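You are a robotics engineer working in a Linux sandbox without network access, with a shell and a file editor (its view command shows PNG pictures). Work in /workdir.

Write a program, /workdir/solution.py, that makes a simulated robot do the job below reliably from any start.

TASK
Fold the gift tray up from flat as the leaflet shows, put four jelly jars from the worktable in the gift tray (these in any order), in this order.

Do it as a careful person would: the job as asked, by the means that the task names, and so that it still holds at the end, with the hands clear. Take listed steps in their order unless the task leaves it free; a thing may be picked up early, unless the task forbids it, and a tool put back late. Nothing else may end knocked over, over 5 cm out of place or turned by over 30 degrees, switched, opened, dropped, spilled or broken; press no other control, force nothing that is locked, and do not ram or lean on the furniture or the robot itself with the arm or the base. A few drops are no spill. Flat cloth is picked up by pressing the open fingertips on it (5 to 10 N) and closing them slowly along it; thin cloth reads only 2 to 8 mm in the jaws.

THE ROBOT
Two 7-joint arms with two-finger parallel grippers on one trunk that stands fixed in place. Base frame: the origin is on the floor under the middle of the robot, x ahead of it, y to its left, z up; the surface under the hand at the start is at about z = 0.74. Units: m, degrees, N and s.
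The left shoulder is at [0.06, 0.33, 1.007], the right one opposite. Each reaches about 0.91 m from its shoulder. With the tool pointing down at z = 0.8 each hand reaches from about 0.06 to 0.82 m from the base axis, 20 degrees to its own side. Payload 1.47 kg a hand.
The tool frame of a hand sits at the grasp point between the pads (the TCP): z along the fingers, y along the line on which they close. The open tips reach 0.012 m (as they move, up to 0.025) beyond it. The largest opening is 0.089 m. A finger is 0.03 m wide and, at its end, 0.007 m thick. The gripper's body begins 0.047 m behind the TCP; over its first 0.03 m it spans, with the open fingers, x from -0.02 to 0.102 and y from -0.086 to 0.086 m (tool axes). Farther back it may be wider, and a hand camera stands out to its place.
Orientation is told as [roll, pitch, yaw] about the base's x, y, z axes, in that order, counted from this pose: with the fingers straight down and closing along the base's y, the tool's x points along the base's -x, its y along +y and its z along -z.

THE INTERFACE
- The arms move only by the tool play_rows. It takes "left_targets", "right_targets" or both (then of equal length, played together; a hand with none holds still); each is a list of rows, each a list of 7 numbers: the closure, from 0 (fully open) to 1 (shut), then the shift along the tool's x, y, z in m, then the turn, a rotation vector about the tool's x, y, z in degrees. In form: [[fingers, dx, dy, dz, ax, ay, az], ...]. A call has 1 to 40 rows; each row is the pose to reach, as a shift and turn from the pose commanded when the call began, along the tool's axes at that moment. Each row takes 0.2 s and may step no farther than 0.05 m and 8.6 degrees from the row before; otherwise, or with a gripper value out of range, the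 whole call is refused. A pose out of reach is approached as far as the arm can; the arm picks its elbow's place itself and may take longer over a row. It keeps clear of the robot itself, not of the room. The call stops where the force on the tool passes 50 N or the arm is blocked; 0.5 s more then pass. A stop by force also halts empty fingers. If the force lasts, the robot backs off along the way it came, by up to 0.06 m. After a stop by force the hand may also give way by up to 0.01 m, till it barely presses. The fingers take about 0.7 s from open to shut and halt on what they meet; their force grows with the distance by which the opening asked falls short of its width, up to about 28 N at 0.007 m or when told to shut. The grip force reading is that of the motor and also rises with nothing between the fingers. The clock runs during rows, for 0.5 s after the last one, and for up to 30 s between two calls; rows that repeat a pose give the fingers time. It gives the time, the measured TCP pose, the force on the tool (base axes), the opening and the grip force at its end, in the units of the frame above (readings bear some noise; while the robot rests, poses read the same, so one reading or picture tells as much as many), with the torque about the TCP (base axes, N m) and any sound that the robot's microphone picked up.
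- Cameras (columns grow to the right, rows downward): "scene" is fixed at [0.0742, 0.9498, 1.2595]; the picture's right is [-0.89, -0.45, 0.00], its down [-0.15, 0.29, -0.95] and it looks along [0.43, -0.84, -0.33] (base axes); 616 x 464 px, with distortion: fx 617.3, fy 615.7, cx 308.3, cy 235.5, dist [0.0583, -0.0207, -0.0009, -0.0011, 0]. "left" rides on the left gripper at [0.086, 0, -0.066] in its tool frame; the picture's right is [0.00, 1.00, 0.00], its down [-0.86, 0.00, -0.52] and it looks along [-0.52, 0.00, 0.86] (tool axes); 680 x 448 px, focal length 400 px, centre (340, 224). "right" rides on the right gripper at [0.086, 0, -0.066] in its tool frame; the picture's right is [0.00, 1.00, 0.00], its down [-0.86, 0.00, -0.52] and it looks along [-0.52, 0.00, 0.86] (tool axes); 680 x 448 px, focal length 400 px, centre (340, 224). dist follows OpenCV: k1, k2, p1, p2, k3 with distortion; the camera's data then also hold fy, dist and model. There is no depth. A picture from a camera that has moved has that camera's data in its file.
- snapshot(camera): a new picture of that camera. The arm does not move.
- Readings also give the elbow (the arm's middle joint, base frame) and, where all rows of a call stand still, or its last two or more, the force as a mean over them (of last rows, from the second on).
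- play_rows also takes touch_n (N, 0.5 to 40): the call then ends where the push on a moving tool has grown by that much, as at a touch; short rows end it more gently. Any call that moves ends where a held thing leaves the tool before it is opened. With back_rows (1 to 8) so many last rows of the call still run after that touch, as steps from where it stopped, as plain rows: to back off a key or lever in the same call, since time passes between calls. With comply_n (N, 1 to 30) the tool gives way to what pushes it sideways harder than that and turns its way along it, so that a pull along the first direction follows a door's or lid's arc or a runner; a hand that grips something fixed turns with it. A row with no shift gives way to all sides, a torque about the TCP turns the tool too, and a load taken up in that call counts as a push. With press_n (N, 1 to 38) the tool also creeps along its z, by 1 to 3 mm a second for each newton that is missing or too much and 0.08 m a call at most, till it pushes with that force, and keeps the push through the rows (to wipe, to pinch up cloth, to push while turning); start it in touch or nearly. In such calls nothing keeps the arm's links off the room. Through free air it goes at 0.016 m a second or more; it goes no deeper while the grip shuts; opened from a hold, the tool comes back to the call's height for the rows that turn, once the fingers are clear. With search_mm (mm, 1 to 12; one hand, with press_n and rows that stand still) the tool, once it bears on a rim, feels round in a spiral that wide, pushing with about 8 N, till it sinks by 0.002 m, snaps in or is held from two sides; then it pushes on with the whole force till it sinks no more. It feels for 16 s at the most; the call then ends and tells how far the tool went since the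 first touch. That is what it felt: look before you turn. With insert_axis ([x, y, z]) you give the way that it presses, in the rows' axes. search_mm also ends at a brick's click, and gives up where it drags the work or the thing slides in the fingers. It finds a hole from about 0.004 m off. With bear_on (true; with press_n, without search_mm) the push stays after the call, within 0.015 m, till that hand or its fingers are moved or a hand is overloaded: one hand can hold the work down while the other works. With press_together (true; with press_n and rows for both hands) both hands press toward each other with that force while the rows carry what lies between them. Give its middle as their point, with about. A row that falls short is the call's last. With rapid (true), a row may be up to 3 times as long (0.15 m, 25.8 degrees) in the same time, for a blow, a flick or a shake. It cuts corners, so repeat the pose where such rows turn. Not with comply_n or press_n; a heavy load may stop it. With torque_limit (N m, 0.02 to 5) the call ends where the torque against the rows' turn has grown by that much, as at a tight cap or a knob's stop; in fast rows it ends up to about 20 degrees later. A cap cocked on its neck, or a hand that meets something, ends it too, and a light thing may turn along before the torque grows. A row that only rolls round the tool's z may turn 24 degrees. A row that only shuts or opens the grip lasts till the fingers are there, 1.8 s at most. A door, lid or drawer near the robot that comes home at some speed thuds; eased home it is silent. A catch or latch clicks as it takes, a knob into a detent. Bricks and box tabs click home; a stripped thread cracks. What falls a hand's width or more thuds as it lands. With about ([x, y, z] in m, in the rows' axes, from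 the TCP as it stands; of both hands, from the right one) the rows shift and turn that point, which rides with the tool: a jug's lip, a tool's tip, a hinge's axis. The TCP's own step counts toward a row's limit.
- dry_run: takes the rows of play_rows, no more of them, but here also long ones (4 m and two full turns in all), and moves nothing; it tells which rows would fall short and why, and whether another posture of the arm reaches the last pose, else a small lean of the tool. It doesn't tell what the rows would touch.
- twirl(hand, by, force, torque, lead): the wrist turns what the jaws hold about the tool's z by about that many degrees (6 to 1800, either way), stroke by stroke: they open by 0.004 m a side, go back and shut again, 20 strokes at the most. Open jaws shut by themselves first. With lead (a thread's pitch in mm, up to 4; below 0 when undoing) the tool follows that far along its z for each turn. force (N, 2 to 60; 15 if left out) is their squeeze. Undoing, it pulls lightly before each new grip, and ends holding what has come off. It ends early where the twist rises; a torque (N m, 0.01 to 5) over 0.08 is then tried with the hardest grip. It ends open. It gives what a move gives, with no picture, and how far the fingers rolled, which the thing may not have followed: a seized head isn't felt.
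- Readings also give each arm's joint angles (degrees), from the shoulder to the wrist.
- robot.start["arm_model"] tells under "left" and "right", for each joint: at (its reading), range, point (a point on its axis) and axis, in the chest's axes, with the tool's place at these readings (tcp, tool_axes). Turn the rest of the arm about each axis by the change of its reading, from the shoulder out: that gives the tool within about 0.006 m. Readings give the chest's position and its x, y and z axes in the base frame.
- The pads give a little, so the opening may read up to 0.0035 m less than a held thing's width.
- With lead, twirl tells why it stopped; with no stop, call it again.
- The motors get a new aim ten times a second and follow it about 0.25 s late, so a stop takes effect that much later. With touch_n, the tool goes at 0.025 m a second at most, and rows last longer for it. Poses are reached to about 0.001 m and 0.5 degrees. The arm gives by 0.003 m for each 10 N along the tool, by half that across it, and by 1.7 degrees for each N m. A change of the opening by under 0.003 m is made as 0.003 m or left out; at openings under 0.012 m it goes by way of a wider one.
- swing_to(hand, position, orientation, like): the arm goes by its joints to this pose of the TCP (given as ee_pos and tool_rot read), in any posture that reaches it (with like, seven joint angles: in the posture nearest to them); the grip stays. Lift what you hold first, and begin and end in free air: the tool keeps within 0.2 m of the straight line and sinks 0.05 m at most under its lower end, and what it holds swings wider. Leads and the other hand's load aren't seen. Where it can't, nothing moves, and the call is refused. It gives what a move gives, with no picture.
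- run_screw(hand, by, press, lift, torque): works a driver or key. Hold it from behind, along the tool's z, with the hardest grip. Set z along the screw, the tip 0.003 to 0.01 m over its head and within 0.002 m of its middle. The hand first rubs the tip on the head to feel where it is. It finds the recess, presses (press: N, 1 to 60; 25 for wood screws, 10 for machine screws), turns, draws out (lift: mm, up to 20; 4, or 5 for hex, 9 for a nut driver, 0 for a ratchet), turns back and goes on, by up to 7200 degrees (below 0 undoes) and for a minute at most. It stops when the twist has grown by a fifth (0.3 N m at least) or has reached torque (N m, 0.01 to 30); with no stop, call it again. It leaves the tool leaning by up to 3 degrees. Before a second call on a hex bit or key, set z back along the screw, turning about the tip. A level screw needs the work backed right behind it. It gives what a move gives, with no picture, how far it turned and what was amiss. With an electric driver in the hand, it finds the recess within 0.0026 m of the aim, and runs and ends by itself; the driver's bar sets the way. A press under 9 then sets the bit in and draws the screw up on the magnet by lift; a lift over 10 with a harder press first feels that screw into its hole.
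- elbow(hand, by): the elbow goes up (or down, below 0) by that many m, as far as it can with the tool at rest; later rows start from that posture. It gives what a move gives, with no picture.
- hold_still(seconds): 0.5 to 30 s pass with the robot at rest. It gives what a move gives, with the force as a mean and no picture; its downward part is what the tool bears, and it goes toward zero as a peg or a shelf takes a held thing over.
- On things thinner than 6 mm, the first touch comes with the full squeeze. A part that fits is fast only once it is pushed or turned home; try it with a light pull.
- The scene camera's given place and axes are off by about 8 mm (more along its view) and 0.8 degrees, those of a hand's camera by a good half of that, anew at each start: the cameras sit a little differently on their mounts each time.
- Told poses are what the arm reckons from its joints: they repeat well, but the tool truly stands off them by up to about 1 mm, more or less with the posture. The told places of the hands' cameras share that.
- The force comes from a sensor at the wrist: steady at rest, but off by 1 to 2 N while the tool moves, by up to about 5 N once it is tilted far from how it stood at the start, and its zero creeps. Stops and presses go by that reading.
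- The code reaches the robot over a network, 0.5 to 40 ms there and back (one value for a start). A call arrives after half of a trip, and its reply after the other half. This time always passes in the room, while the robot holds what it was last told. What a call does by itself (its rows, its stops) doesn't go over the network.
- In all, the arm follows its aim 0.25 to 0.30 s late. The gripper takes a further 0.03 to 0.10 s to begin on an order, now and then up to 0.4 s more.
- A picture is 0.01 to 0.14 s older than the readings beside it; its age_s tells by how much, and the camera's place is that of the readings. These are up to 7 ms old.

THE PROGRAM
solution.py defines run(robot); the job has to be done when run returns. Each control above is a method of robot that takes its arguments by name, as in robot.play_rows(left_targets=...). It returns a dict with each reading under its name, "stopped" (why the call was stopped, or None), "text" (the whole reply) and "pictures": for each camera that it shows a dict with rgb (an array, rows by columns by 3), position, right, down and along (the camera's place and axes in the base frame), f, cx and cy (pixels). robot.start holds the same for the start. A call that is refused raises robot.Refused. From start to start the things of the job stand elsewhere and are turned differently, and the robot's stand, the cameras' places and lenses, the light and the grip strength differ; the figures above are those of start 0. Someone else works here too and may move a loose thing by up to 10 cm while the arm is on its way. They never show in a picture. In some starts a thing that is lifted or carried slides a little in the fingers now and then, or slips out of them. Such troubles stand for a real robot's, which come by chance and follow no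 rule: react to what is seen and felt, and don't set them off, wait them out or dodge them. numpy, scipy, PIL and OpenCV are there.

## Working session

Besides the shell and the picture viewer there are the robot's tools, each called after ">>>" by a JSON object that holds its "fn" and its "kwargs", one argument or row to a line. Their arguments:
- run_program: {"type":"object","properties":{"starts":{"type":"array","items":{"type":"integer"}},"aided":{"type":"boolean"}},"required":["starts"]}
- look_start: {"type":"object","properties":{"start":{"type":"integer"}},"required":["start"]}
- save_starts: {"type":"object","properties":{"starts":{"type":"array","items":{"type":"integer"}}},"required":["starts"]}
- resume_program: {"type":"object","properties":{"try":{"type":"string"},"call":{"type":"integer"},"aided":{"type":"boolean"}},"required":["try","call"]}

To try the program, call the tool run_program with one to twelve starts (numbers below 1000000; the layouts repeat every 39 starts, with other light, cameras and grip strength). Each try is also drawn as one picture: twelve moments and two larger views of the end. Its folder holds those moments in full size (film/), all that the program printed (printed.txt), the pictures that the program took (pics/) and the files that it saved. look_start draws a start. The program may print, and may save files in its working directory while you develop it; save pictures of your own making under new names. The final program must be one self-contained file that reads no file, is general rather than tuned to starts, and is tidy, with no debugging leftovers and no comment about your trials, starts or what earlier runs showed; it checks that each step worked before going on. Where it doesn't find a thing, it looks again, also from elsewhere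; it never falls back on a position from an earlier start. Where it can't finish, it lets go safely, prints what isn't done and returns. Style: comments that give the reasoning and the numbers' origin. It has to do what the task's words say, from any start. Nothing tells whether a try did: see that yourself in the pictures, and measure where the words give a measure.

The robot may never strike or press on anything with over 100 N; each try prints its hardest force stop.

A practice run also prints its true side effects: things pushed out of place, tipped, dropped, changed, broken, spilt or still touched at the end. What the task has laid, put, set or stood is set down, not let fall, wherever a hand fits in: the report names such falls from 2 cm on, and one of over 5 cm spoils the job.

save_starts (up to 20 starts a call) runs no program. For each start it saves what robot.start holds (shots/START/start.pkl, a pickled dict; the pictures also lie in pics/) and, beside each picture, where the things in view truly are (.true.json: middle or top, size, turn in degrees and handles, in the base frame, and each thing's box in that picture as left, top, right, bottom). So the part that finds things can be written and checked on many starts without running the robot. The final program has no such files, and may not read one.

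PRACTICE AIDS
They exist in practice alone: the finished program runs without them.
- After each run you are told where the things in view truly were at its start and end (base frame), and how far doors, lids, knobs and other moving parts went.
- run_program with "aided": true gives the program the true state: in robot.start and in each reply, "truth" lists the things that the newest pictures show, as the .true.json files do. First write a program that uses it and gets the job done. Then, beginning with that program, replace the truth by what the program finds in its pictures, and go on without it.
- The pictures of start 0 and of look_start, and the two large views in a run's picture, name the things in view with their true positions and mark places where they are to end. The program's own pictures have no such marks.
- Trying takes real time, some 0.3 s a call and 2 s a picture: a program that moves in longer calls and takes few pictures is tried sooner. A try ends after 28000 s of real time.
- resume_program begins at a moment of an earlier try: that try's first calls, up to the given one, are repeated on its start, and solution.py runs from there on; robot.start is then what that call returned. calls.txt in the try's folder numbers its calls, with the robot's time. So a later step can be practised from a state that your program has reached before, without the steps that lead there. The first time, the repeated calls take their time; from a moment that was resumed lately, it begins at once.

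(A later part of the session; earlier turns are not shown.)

```bash
cd /workdir; ls; cat runs/046_start2037/log.txt | head -50; ls runs/046_start2037; cat src/vt.py
```

```text
__pycache__
dev
pics
runs
shots
solution.py
src
start0
edge [0.4244 0.2981]
calls.txt
film
film.png
log.txt
looks.pkl
pics
printed.txt
raw.pkl
solution.py
import pickle,json,time
exec(open('/workdir/src/1_geo.py').read()+open('/workdir/src/2_see.py').read())
np.set_printoptions(precision=4,suppress=True,linewidth=200)
def from_rpy(r): return Rotation.from_euler('xyz',r,degrees=True).as_matrix()@upright(0)
def boxes(last): return [b for h in SIDE for b in hand_boxes(np.array(last[h+'_ee_pos']),from_rpy(last[h+'_tool_rot']),last[h+'_opening'])]
def truth_state(tr):
    g=tr['gift tray']; st=dict({k:0.0 for k in HINGES},x=g['centre'][0],y=g['centre'][1],turn=(g['yaw']+180)%180-90)
    for n,t in tr.items():
        if 'now' not in t: continue
        w=n.split()[2:]; c=about(EZ,-st['turn'])@(vec(*t['pivot'])-vec(st['x'],st['y'],0)); sx,sy=int(np.sign(c[0])),int(np.sign(c[1]))
        st[('ear',sx,sy) if w[-1]=='ear' else ('top',sy) if w[-1]=='top' else (w[1],sy) if len(w)==3 else ('wall',sx)]=t['now']
    return st
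def draw(view,rgb,st):
    im=rgb[...,::-1].copy(); F=panel_frames(st); m=match_edges(view,F,2); uv=view.project(edge_samples(F)[0][m.index])[0]
    for s,p in zip(m.strength,uv): cv2.circle(im,tuple(np.round(p*8).astype(int)),8,(0,255,0) if s>CLEAR_STEP else (255,100,0),-1,cv2.LINE_AA,3)
    return im
def grid(ims,cols,out,scale=1):
    ims=[cv2.resize(i,(int(680*scale),int(448*scale)),interpolation=cv2.INTER_AREA) for i in ims]; ims+=[ims[0]*0]*(-len(ims)%cols)
    cv2.imwrite(out,np.vstack([np.hstack(ims[i:i+cols]) for i in range(0,len(ims),cols)]))
def things(s,c):
    t=json.load(open(f'/workdir/shots/{s}/pics/000_{c}.true.json')); return t['things'] if isinstance(t,dict) else t
def load(run):
    import glob
    L=pickle.load(open(glob.glob(f'/workdir/runs/{run}/looks.pkl')[0],'rb'))
    for l in L: l['pic']['rgb']=cv2.imdecode(l['pic']['rgb'],1)
    return L
def mkview(l,mount=None): return View(l['cam'],l['pic'],l['boxes'],l['mount'] if mount is None else mount)
```

```bash
cd /workdir; cat src/1_geo.py src/2_see.py
```

```text
"""Folds the flat gift tray up and stands the four jelly jars in it.

A flat card can't be pinched off a bare top, so the blank is slid part way over the
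table's front edge, where a finger gets under its panels. One hand holds the base down
while the other bends the long walls and the ears well past square (card springs back),
raises each end wall, rolls it over the ears and presses its tabs home. Then the tray is
slid back and the jars are set in. Every step is checked in the hand cameras' pictures.

Units are m, degrees and N. The tray's frame has its origin on the table under the middle
of the base, X across the tray (away from the robot), Y along it (to the left) and Z up.
"""
from collections import namedtuple
from itertools import product

import cv2
import numpy as np
from scipy.ndimage import map_coordinates
from scipy.optimize import least_squares
from scipy.spatial.transform import Rotation

TABLE = 0.74                        # height of the table top, from the robot's description
SIDE = {'left': 1, 'right': -1}     # sign of y on each hand's side
OTHER = {'left': 'right', 'right': 'left'}
FRONT, BACK = -1, 1                 # sign of X at each long wall
EX, EY, EZ = np.eye(3)


class Unfinished(Exception):
    """A step can't be completed; the message says which."""


# ------------------------------------------------------------------------- geometry

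def vec(*values):
    return np.array(values, float)


def cos_sin(degrees):
    return np.cos(np.radians(degrees)), np.sin(np.radians(degrees))


def rotation(rotvec):
    """The matrix of a rotation vector in radians."""
    return cv2.Rodrigues(np.asarray(rotvec, float))[0]


def about(axis, degrees):
    return rotation(np.radians(degrees) * axis)


def upright(yaw):
    """Tool axes with the fingers straight down; at yaw 0 the camera is on the robot's side."""
    return about(EZ, yaw) @ np.diag([-1.0, 1.0, -1.0])


# ---------------------------------------------------------------------- the gripper

OPEN = 0.0888           # largest opening
HALF_FINGER = 0.015     # half a finger's width, along the tool's x

Pose = namedtuple('Pose', 'place axes opening', defaults=(None, None, None))


def shifted(pose, shift):
    return pose._replace(place=pose.place + shift)


def tip_length(opening):
    """How far the tips reach beyond the TCP: 0.012 open, 0.025 shut, on links of 0.055."""
    return np.sqrt(0.055 ** 2 - (opening / 2 - 0.0085) ** 2) - 0.0298


def hand_boxes(place, axes, opening):
    """Boxes round a hand's fingers, links and body: what it hides in a picture."""
    half, tip = opening / 2, tip_length(opening)
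    corners = [((-0.045, -0.06, -0.3), (0.045, 0.06, -0.047))]
    for side in (-1, 1):
        inner = side * (half - 0.002)
        corners.append(((-0.017, inner, -0.02), (0.017, side * (half + 0.014), tip + 0.002)))
        corners.append(((-0.018, inner, -0.06), (0.018, side * (half + 0.04), tip - 0.04)))
    return [(axes, place, np.minimum(a, b), np.maximum(a, b)) for a, b in corners]


# ------------------------------------------------------------------------- the blank
# Sizes of the flat blank, measured in the hand cameras' pictures to about 0.5 mm.

CARD = 0.003                        # thickness
WALL_HINGE, WALL_EDGE = 0.0664, 0.1197                  # |X| of a long wall
EAR_HINGE = 0.105                                       # |Y| where an ear begins
END_HINGE, TOP_HINGE, INNER_HINGE, END_EDGE = 0.108, 0.1614, 0.168, 0.2185   # |Y| of an end
END_HALF_WIDTH = 0.0607                                 # |X| of the inner wall's free edge
SLOT_X, SLOT_Y = (0.0215, 0.0477), (0.0994, 0.1038)     # the four slots for the tabs
END_PANELS = ('outer', 'top', 'inner')


class Panel:
    """A flat piece of the blank, hinged on its parent and reaching out along `outward`."""

    def __init__(self, parent, hinge, outward, outline, creases, slots=()):
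        self.parent, self.hinge = parent, vec(*hinge, CARD / 2)
        self.axis = vec(outward[1], -outward[0], 0)
        start = np.array(outline, float)
        end = np.roll(start, -1, 0)
        self.outline = np.c_[start, np.full(len(start), CARD / 2)]
        # The panel as a solid: the planes round it. Faces and creases are red, cuts are not.
        normals = (end - start)[:, ::-1] * (1, -1) / np.linalg.norm(end - start, axis=1)[:, None]
        normals *= np.sign(np.sum(normals * (start - start.mean(0)), 1))[:, None]
        self.normals = np.r_[[EZ, -EZ], np.c_[normals, np.zeros(len(start))]]
        self.offsets = np.r_[CARD, 0, np.sum(normals * start, 1)]
        self.red = np.array([1, 1] + [k in creases for k in range(len(start))])
        # Points every 4 mm along its edges, each with the edge's direction.
        edges = [(a, b, z) for a, b in zip(start, end) for z in (0, CARD)]
        edges += [(a, b, CARD) for slot in slots for a, b in zip(slot, np.roll(slot, -1, 0))]
        samples = []
        for a, b, z in edges:
            length = np.linalg.norm(b - a)
            for t in np.linspace(0, 1, 2 + max(1, int(length / 0.004)))[1:-1]:
                samples.append([*(a + (b - a) * t), z, *(b - a) / length, 0])
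        self.samples = np.array(samples)


def blank_panels():
    """The blank's panels by name, parents first. A name holds the signs of its X and Y."""
    square = np.array([(1, -1), (1, 1), (-1, 1), (-1, -1)])
    slot = np.array([(SLOT_X[i], SLOT_Y[j]) for i, j in ((0, 0), (1, 0), (1, 1), (0, 1))])
    panels = {'base': Panel(None, (0, 0), (0, 0), square * (WALL_HINGE, END_HINGE),
                            (0, 1, 2, 3), [slot * signs for signs in square])}
    wall = np.array([(WALL_HINGE, 0.106), (WALL_HINGE, -0.106),
                     (WALL_EDGE, -0.106), (WALL_EDGE, 0.106)])
    ear = np.array([(0.068, EAR_HINGE), (0.1176, EAR_HINGE), (0.1144, 0.1436),
                    (0.1016, 0.1669), (0.072, 0.1669), (0.068, 0.1614)])
    for sx in (FRONT, BACK):
        panels['wall', sx] = Panel('base', (sx * WALL_HINGE, 0), (sx, 0), wall * (sx, 1), (0, 1, 3))
        for sy in (-1, 1):
            panels['ear', sx, sy] = Panel(('wall', sx), (0, sy * EAR_HINGE), (0, sy),
                                          ear * (sx, sy), (0,))
    for sy in (-1, 1):
        parent = 'base'
        for name, near, far, wide, narrow, creases in (
                ('outer', END_HINGE, TOP_HINGE, 0.0678, 0.0678, (0, 2)),
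                ('top', TOP_HINGE, INNER_HINGE, 0.0637, 0.0637, (0, 2)),
                ('inner', INNER_HINGE, END_EDGE, 0.0636, END_HALF_WIDTH, (0,))):
            outline = np.array([(-wide, near), (wide, near), (narrow, far), (-narrow, far)])
            panels[name, sy] = Panel(parent, (0, sy * near), (0, sy), outline * (1, sy), creases)
            parent = (name, sy)
    return panels


PANELS = blank_panels()
HINGES = [name for name in PANELS if name != 'base']
# The angles in the finished tray: the tabs draw each inner wall, and with it the top, down a little.
FOLDED = {name: {'top': 93.5, 'inner': 86}.get(name[0], 89.5) for name in HINGES}


def panel_frames(state):
    """Each panel's axes and origin in the room, for a state of the tray.

    A state holds the tray's 'x', 'y' and 'turn', and the hinges' angles (0 flat, 90 folded).
    A panel whose angle is missing is left out, with all that hangs on it.
    """
    frames = {'base': (about(EZ, state['turn']), vec(state['x'], state['y'], TABLE))}
    for name, panel in PANELS.items():
        if name in state and panel.parent in frames:
            axes, origin = frames[panel.parent]
            fold = about(panel.axis, state[name])
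            frames[name] = axes @ fold, origin + axes @ (panel.hinge - fold @ panel.hinge)
    return frames


# --------------------------------------------------------------------------- seeing

COARSE = 4      # pixels per cell where only outlines matter


class View:
    """A picture with its camera. `boxes` stand for the hands at the time it was taken."""

    def __init__(self, camera, picture, boxes, mount):
        self.camera, self.boxes = camera, boxes
        self.logs = np.log(cv2.GaussianBlur(picture['rgb'].astype('f4'), (0, 0), 0.6) + 6)
        # log(R B / G^2) hardly changes with shade or colour cast: about 0 or less on wood,
        # floor and robot, 0.6 or more on the red card.
        self.red = np.clip((self.logs @ np.float32([1, -2, 1]) - 0.05) / 0.55, 0, 1)
        self.coarse_red = self.red[::COARSE, ::COARSE]
        self.focal = vec(picture['f'], picture.get('fy', picture['f']))
        self.centre = vec(picture['cx'], picture['cy']) - 0.5       # counted from pixel middles
        self.bulge = picture.get('dist', (0, 0))[:2]
        self.told = (np.c_[picture['right'], picture['down'], picture['along']],
                     np.array(picture['position']))
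        self.set_mount(mount)

    def set_mount(self, mount):
        """Corrects the told camera by a shift and a rotation vector in its own axes."""
        axes, place = self.told
        self.axes, self.place = axes @ rotation(mount[3:]), place + axes @ mount[:3]

    def project(self, points):
        """The pixels and depths of points in the room."""
        local = (points - self.place) @ self.axes
        depth = np.maximum(local[..., 2:], 1e-3)
        slope = local[..., :2] / depth
        r2 = np.minimum(np.sum(slope ** 2, -1, keepdims=True), 1)
        slope = slope * (1 + self.bulge[0] * r2 + self.bulge[1] * r2 ** 2)
        return slope * self.focal + self.centre, depth[..., 0]

    def rays(self, pixels):
        return np.c_[(pixels - self.centre) / self.focal, np.ones(len(pixels))] @ self.axes.T

    def inside(self, pixels, margin=3):
        far = vec(*self.red.shape[::-1]) - 1 - margin
        return np.all((pixels > margin) & (pixels < far), -1)

    def hand_depth(self, rays):
        """The depth at which each ray meets a hand, else infinity."""
        planes = np.r_[np.eye(3), -np.eye(3)]
        return np.min([enter(axes.T @ (self.place - origin), rays @ axes, planes, np.r_[high, -low])[0]
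                       for axes, origin, low, high in self.boxes], 0)

    def from_above(self, xs, ys, z):
        """The log colours on the level plane at z, indexed [x, y], and where it is in sight."""
        points = np.stack(np.broadcast_arrays(xs[:, None], ys[None, :], z), -1)
        pixels = self.project(points)[0].astype('f4')
        free = cv2.remap(self.free_of_hands().astype('u1'), pixels / COARSE, None, cv2.INTER_NEAREST)
        return cv2.remap(self.logs, pixels, None, cv2.INTER_LINEAR), self.inside(pixels) & (free > 0)

    def coarse_pixels(self):
        rows, columns = np.mgrid[:self.red.shape[0]:COARSE, :self.red.shape[1]:COARSE]
        return np.c_[columns.ravel(), rows.ravel()]

    def free_of_hands(self):
        """Which of the coarse pixels no hand hides."""
        return np.isinf(self.hand_depth(self.rays(self.coarse_pixels()))).reshape(self.coarse_red.shape)


def enter(origin, rays, normals, offsets):
    """Where rays enter a convex solid (infinity if they miss), and through which plane."""
    closing = rays @ normals.T
    closing[np.abs(closing) < 1e-12] = 1e-12
    depth = (offsets - normals @ origin) / closing
    entries = np.where(closing < 0, depth, -np.inf)
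    entry, leave = entries.max(1), np.where(closing > 0, depth, np.inf).min(1)
    return np.where((entry > 0) & (entry < leave), entry, np.inf), entries.argmax(1)


def render(view, frames, pixels):
    """What the model shows at these pixels (1 red, 0 not red, -1 unknown), and its depth."""
    rays = view.rays(pixels)
    nearest = view.hand_depth(rays)
    shown = np.where(np.isinf(nearest), 0, -1)
    for name, (axes, origin) in frames.items():
        panel = PANELS[name]
        eye, local = axes.T @ (view.place - origin), rays @ axes
        depth, plane = enter(eye, local, panel.normals, panel.offsets)
        hit = depth < nearest
        red = panel.red[plane[hit]]
        if name == 'base':
            x, y, _ = (eye + local[hit] * depth[hit, None]).T
            for sy in (-1, 1):
                # The table shows through the slots, till the end stands upright and its tabs fill them.
                if ('outer', sy) not in frames or frames['outer', sy][0][2, 2] > 0.2:
                    red = red * ~((np.digitize(np.abs(x), SLOT_X) == 1) & (np.digitize(sy * y, SLOT_Y) == 1))
        grazing = np.abs(np.sum(local[hit] * panel.normals[plane[hit]], 1)) < 0.05      # mirrors the room
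        nearest[hit], shown[hit] = depth[hit], np.where(grazing, -1, red)
    return shown, nearest


def edge_samples(frames):
    """The points along all the panels' edges, and the edges' directions, in the room."""
    parts = [(PANELS[name].samples, axes, origin) for name, (axes, origin) in frames.items()]
    return (np.concatenate([s[:, :3] @ axes.T + origin for s, axes, origin in parts]),
            np.concatenate([s[:, 3:] @ axes.T for s, axes, _ in parts]))


Matches = namedtuple('Matches', 'index pixels normals strength')


def match_edges(view, frames, reach):
    """Pairs the model's visible borders of red with steps in the picture within `reach` pixels."""
    points, along = edge_samples(frames)
    pixels, depth = view.project(points)
    run = view.project(points + 0.001 * along)[0] - pixels
    length = np.linalg.norm(run, axis=1)
    end_on = length < 0.3 * view.focal[0] * 0.001 / depth
    index = np.flatnonzero(view.inside(pixels) & (depth > 0.03) & ~end_on)
    pixels, normals = pixels[index], run[index, ::-1] * (1, -1) / length[index, None]
    # An edge counts if nothing hides it, and if each side of it is at least 2.5 pixels wide.
    sides = [pixels + offset * normals for offset in (0, 1.2, -1.2, 2.5, -2.5)]
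    shown, nearest = render(view, frames, np.concatenate(sides))
    _, one, two, beyond_one, beyond_two = np.split(shown, 5)
    border = ((one + two == 1) & (one == beyond_one) & (two == beyond_two)
              & (nearest[:len(index)] > depth[index] - 0.002))
    index, pixels, normals = index[border], pixels[border], (normals * (one - two)[:, None])[border]

    # Redness across each border, every half pixel; the step is taken over 2 pixels a side.
    across = np.arange(-reach - 2, reach + 2.1, 0.5)
    probes = pixels[:, None] + across[:, None] * normals[:, None]
    red = map_coordinates(view.red, [probes[..., 1], probes[..., 0]], order=1, mode='nearest')
    across = across[4:-4]
    step = sum(red[:, 4 + k:][:, :len(across)] - red[:, 4 - k:][:, :len(across)]
               for k in (1, 2, 3, 4)) / 4
    peak = (step[:, 1:-1] >= step[:, :-2]) & (step[:, 1:-1] > step[:, 2:])
    worth = peak * np.clip(step[:, 1:-1], 0, 0.6) * (1 - 0.4 * np.abs(across[1:-1]) / reach)
    rows, best = np.arange(len(index)), 1 + worth.argmax(1)
    before, top, after = (step[rows, best + k] for k in (-1, 0, 1))
    fine = np.clip((before - after) / np.minimum(before - 2 * top + after, -1e-6), -1, 1) / 4
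    return Matches(index, pixels + (across[best] + fine)[:, None] * normals, normals,
                   top * peak[rows, best - 1])


CLEAR_STEP = 0.3    # half of what a border of the red card gives


def agreement(view, state, reach=2.5):
    """The share of the model's visible borders that the picture confirms, and their number."""
    found = match_edges(view, panel_frames(state), reach).strength > CLEAR_STEP
    return found.sum() / max(len(found), 1), found.sum()


def mismatch(view, state):
    """The area in which the picture and the model differ, as a share of what is red in either."""
    shown = render(view, panel_frames(state), view.coarse_pixels())[0]
    red, shown = view.coarse_red.ravel()[shown >= 0] > 0.5, shown[shown >= 0] == 1
    return np.sum(red != shown) / max(np.sum(red | shown), 1)


def fit_edges(views, state, free, mounts=None, reaches=(12, 6, 3)):
    """Fits the state to the pictures' edges. `free` gives each unknown with its uncertainty.

    With `mounts` (camera: correction) the cameras' mounts are fitted as well, in place.
    """
    state, cameras = dict(state), list(mounts or ())
    start = np.r_[[state[key] for key in free], [m for camera in cameras for m in mounts[camera]]]
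    # A hand camera sits off its told place by about 5 mm and half a degree.
    spread = np.r_[list(free.values()), ([0.005] * 3 + [0.009] * 3) * len(cameras)]

    def apply(change):
        values = start + change * spread
        state.update(zip(free, values))
        for camera, mount in zip(cameras, values[len(free):].reshape(-1, 6)):
            mounts[camera] = mount
            for view in views:
                if view.camera == camera:
                    view.set_mount(mount)
        return panel_frames(state)

    def misses(change, matches, soft):
        points = edge_samples(apply(change))[0]
        miss = np.concatenate([
            np.sum((view.project(points[m.index])[0] - m.pixels) * m.normals, 1)[m.strength > CLEAR_STEP]
            for view, m in zip(views, matches)])
        return np.r_[np.sign(miss) * soft * np.sqrt(np.log1p((miss / soft) ** 2)), change]

    change = np.zeros(len(start))
    for reach in reaches:
        frames = apply(change)
        matches = [match_edges(view, frames, reach) for view in views]
        change = least_squares(misses, change, args=(matches, max(0.6, reach / 5)), method='lm',
                               x_scale=1.0, max_nfev=15 * (len(start) + 1)).x
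    apply(change)
    return state


POSE_SPREAD = {'x': 0.02, 'y': 0.02, 'turn': 5}      # how far off a foreseen place may be


def measure_tray(view, state, scans=()):
    """Fits the tray to a picture, starting from the state that is foreseen.

    Each of `scans` gives angles to try for hinges that are searched together. The tray's place
    is then taken from the other panels; the foreseen angles stand if they fit better.
    """
    def score(candidate):
        return np.sum(np.clip(match_edges(view, panel_frames(candidate), 3).strength, 0, 0.6) - 0.2)

    def fit(scans):
        found = {key: value for key, value in state.items() if not any(key in scan for scan in scans)}
        found = fit_edges([view], found, POSE_SPREAD, reaches=(16, 8, 4))
        for scan in scans:
            found = max(({**found, **dict(zip(scan, angles))} for angles in product(*scan.values())), key=score)
        bent = {hinge: 3 for hinge in HINGES if found[hinge]}
        return fit_edges([view], found, {**POSE_SPREAD, **bent}, reaches=(5, 3))

    return min(fit(()), fit(scans), key=lambda found: mismatch(view, found)) if scans else fit(())


def search_tray(views, state):
    """Finds the tray anywhere on the table, by laying the model's outline over the red."""
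    evidence = [(2 * view.coarse_red - 1) * view.free_of_hands() for view in views]
    frames = panel_frames({**state, 'x': 0, 'y': 0, 'turn': 0})
    outlines = [PANELS[name].outline @ axes.T + origin for name, (axes, origin) in frames.items()]
    corners, cuts = np.concatenate(outlines), np.cumsum([len(o) for o in outlines])[:-1]

    def cover(pose):
        total, points = 0, corners @ about(EZ, pose[2]).T + (pose[0], pose[1], 0)
        for view, votes in zip(views, evidence):
            pixels, depth = view.project(points)
            if depth.min() > 0.02:
                mask = np.zeros(votes.shape, 'u1')
                for outline in np.split(np.round(pixels * 16 / COARSE).astype('i4'), cuts):
                    cv2.fillConvexPoly(mask, outline, 1, shift=4)
                total += votes[mask > 0].sum()
        return total

    # The grid spans what the hands can reach; its steps are a third of the tray's width.
    grid = [vec(x, y, turn) for x in np.arange(0.3, 0.8, 0.04) for y in np.arange(-0.32, 0.36, 0.04)
            for turn in range(-80, 90, 20)]
    pose, steps = max(grid, key=cover), np.diag([0.02, 0.02, 8])
    while steps[0, 0] > 0.001:
        better = max([pose, *(pose + steps), *(pose - steps)], key=cover)
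        if better is pose:
            steps = steps / 2
        pose = better
    return {**state, 'x': pose[0], 'y': pose[1], 'turn': pose[2]}


def table_edge_points(view):
    """Points (x, y) at which dark floor gives way to bright wood, one for each 4 mm of y.

    The camera must be over the table, so that the table's front face is out of sight.
    """
    xs, ys = np.arange(0.15, view.place[0], 0.001), np.arange(-0.55, 0.45, 0.004)
    logs, seen = view.from_above(xs, ys, TABLE)
    usable = seen & (logs @ (1, -2, 1) < 0.35)
    points, band = [], 15       # a band of 15 mm on each side rules out thin bright lines
    for y, column, free in zip(ys, logs.transpose(1, 0, 2), usable.T):
        sums = np.cumsum(np.c_[column, free], 0)
        means = (sums[band:] - sums[:-band]) / band
        floor, wood = means[:-band], means[band:]
        # The wood is yellow (R over 1.3 B) and over twice as bright as the floor.
        rise = (wood[:, 1] - floor[:, 1]) * (wood[:, 3] + floor[:, 3] == 2) * (wood[:, 0] - wood[:, 2] > 0.25)
        if len(rise) and rise.max() > 0.6:
            near = band + rise.argmax() + np.arange(-4, 5)
            slope = np.clip(np.diff(np.exp(column[near, 1])), 0, None) ** 2 + 1e-9
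            points.append(((xs[near[1:]] - 0.0005) @ slope / slope.sum(), y))
    return np.reshape(points, (-1, 2))


def find_table_edge(views):
    """The table's front edge as (x at y = 0, turn), or None if less than 12 cm of it show."""
    x, y = np.concatenate([table_edge_points(view) for view in views]).T
    lines = [np.polyfit(y[[i, j]], x[[i, j]], 1) for i in range(0, len(y), 6)
             for j in range(0, len(y), 6) if y[j] - y[i] > 0.08]
    votes = [np.abs(np.polyval(line, y) - x) < 0.003 for line in lines if abs(line[0]) < 0.3]
    on_line = max(votes, key=np.sum, default=[])
    if np.sum(on_line) < 30:
        return None
    slope, x0 = np.polyfit(y[on_line], x[on_line], 1)
    return x0, -np.degrees(np.arctan(slope))


JAR_RADIUS, JAR_HEIGHT, LID_RADIUS = 0.0215, 0.056, 0.0194      # measured in pictures


def find_lids(views, height, least=0.6):
    """The (x, y) of the upright jars, clearest first: plain discs of a lid's size at `height`.

    Laid on that level, the pictures agree on a lid but not on things above or below it.
    A lid scores 0.7 to 1, or 0.4 in an overexposed picture; the leaflets' print up to 0.5.
    """
    cell = 0.001
    xs, ys = np.arange(0.25, 1.05, cell), np.arange(-0.45, 0.5, cell)
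    disc = cv2.getStructuringElement(cv2.MORPH_ELLIPSE, (27, 27)).astype('f4')
    disc /= disc.sum()

    def ring(layers, radius, angle):
        dx, dy = np.round(vec(*cos_sin(angle)) * radius / cell).astype(int)
        return [np.roll(layer, (-dx, -dy), (0, 1)) for layer in layers]

    total = in_sight = 0
    for view in views:
        logs, seen = view.from_above(xs, ys, height)
        red, green, blue = logs.transpose(2, 0, 1)
        hue = green - red
        # A lid mirrors the room, so it may be lighter or darker than the wood; but its rim is a
        # step all round, and along part of it the much redder jelly shows. On overexposed wood
        # the step is left in blue alone.
        rim = jelly = 0
        for angle in range(0, 360, 15):
            *inner, seen_inside = ring((green, blue, hue, seen), LID_RADIUS - 0.003, angle)
            *outer, seen_outside = ring((green, blue, hue, seen), LID_RADIUS + 0.002, angle)
            green_step, blue_step, hue_step = np.subtract(inner, outer)
            both = (seen_inside & seen_outside).astype('f4')
            step = np.abs(hue_step) / 0.06 + np.maximum(np.abs(green_step), np.abs(blue_step)) / 0.25
            rim += both * np.clip(step - 0.4, 0, 1)
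            jelly += both * np.clip(hue_step / 0.1 - 2, 0, 1)
            in_sight += both
        # Its face is smooth, unlike print, and its hue lies between gold (-0.3) and white (0),
        # give or take a colour cast. The red card's is -0.6 or less.
        smooth = cv2.filter2D(np.abs(green - cv2.GaussianBlur(green, (0, 0), 2)), -1, disc) < 0.02
        gold = np.abs(cv2.filter2D(hue, -1, disc) + 0.14) < 0.3
        total += rim * (smooth & gold) * np.minimum(0.6 + 0.1 * jelly, 1)
    # Of several pictures, two have to show it, each with 20 of the rim's 24 points.
    score = cv2.blur(total / np.maximum(in_sight, 20 * min(len(views), 2)), (3, 3))

    lids = []
    while score.max() > least:
        i, j = np.unravel_index(score.argmax(), score.shape)
        near = np.hypot(xs[:, None] - xs[i], ys[None, :] - ys[j])
        weight = np.clip(score - 0.9 * score[i, j], 0, None) * (near < 0.005)
        lids.append(vec(xs @ weight.sum(1), ys @ weight.sum(0)) / weight.sum())
        score[near < 0.03] = 0
    return lids
```

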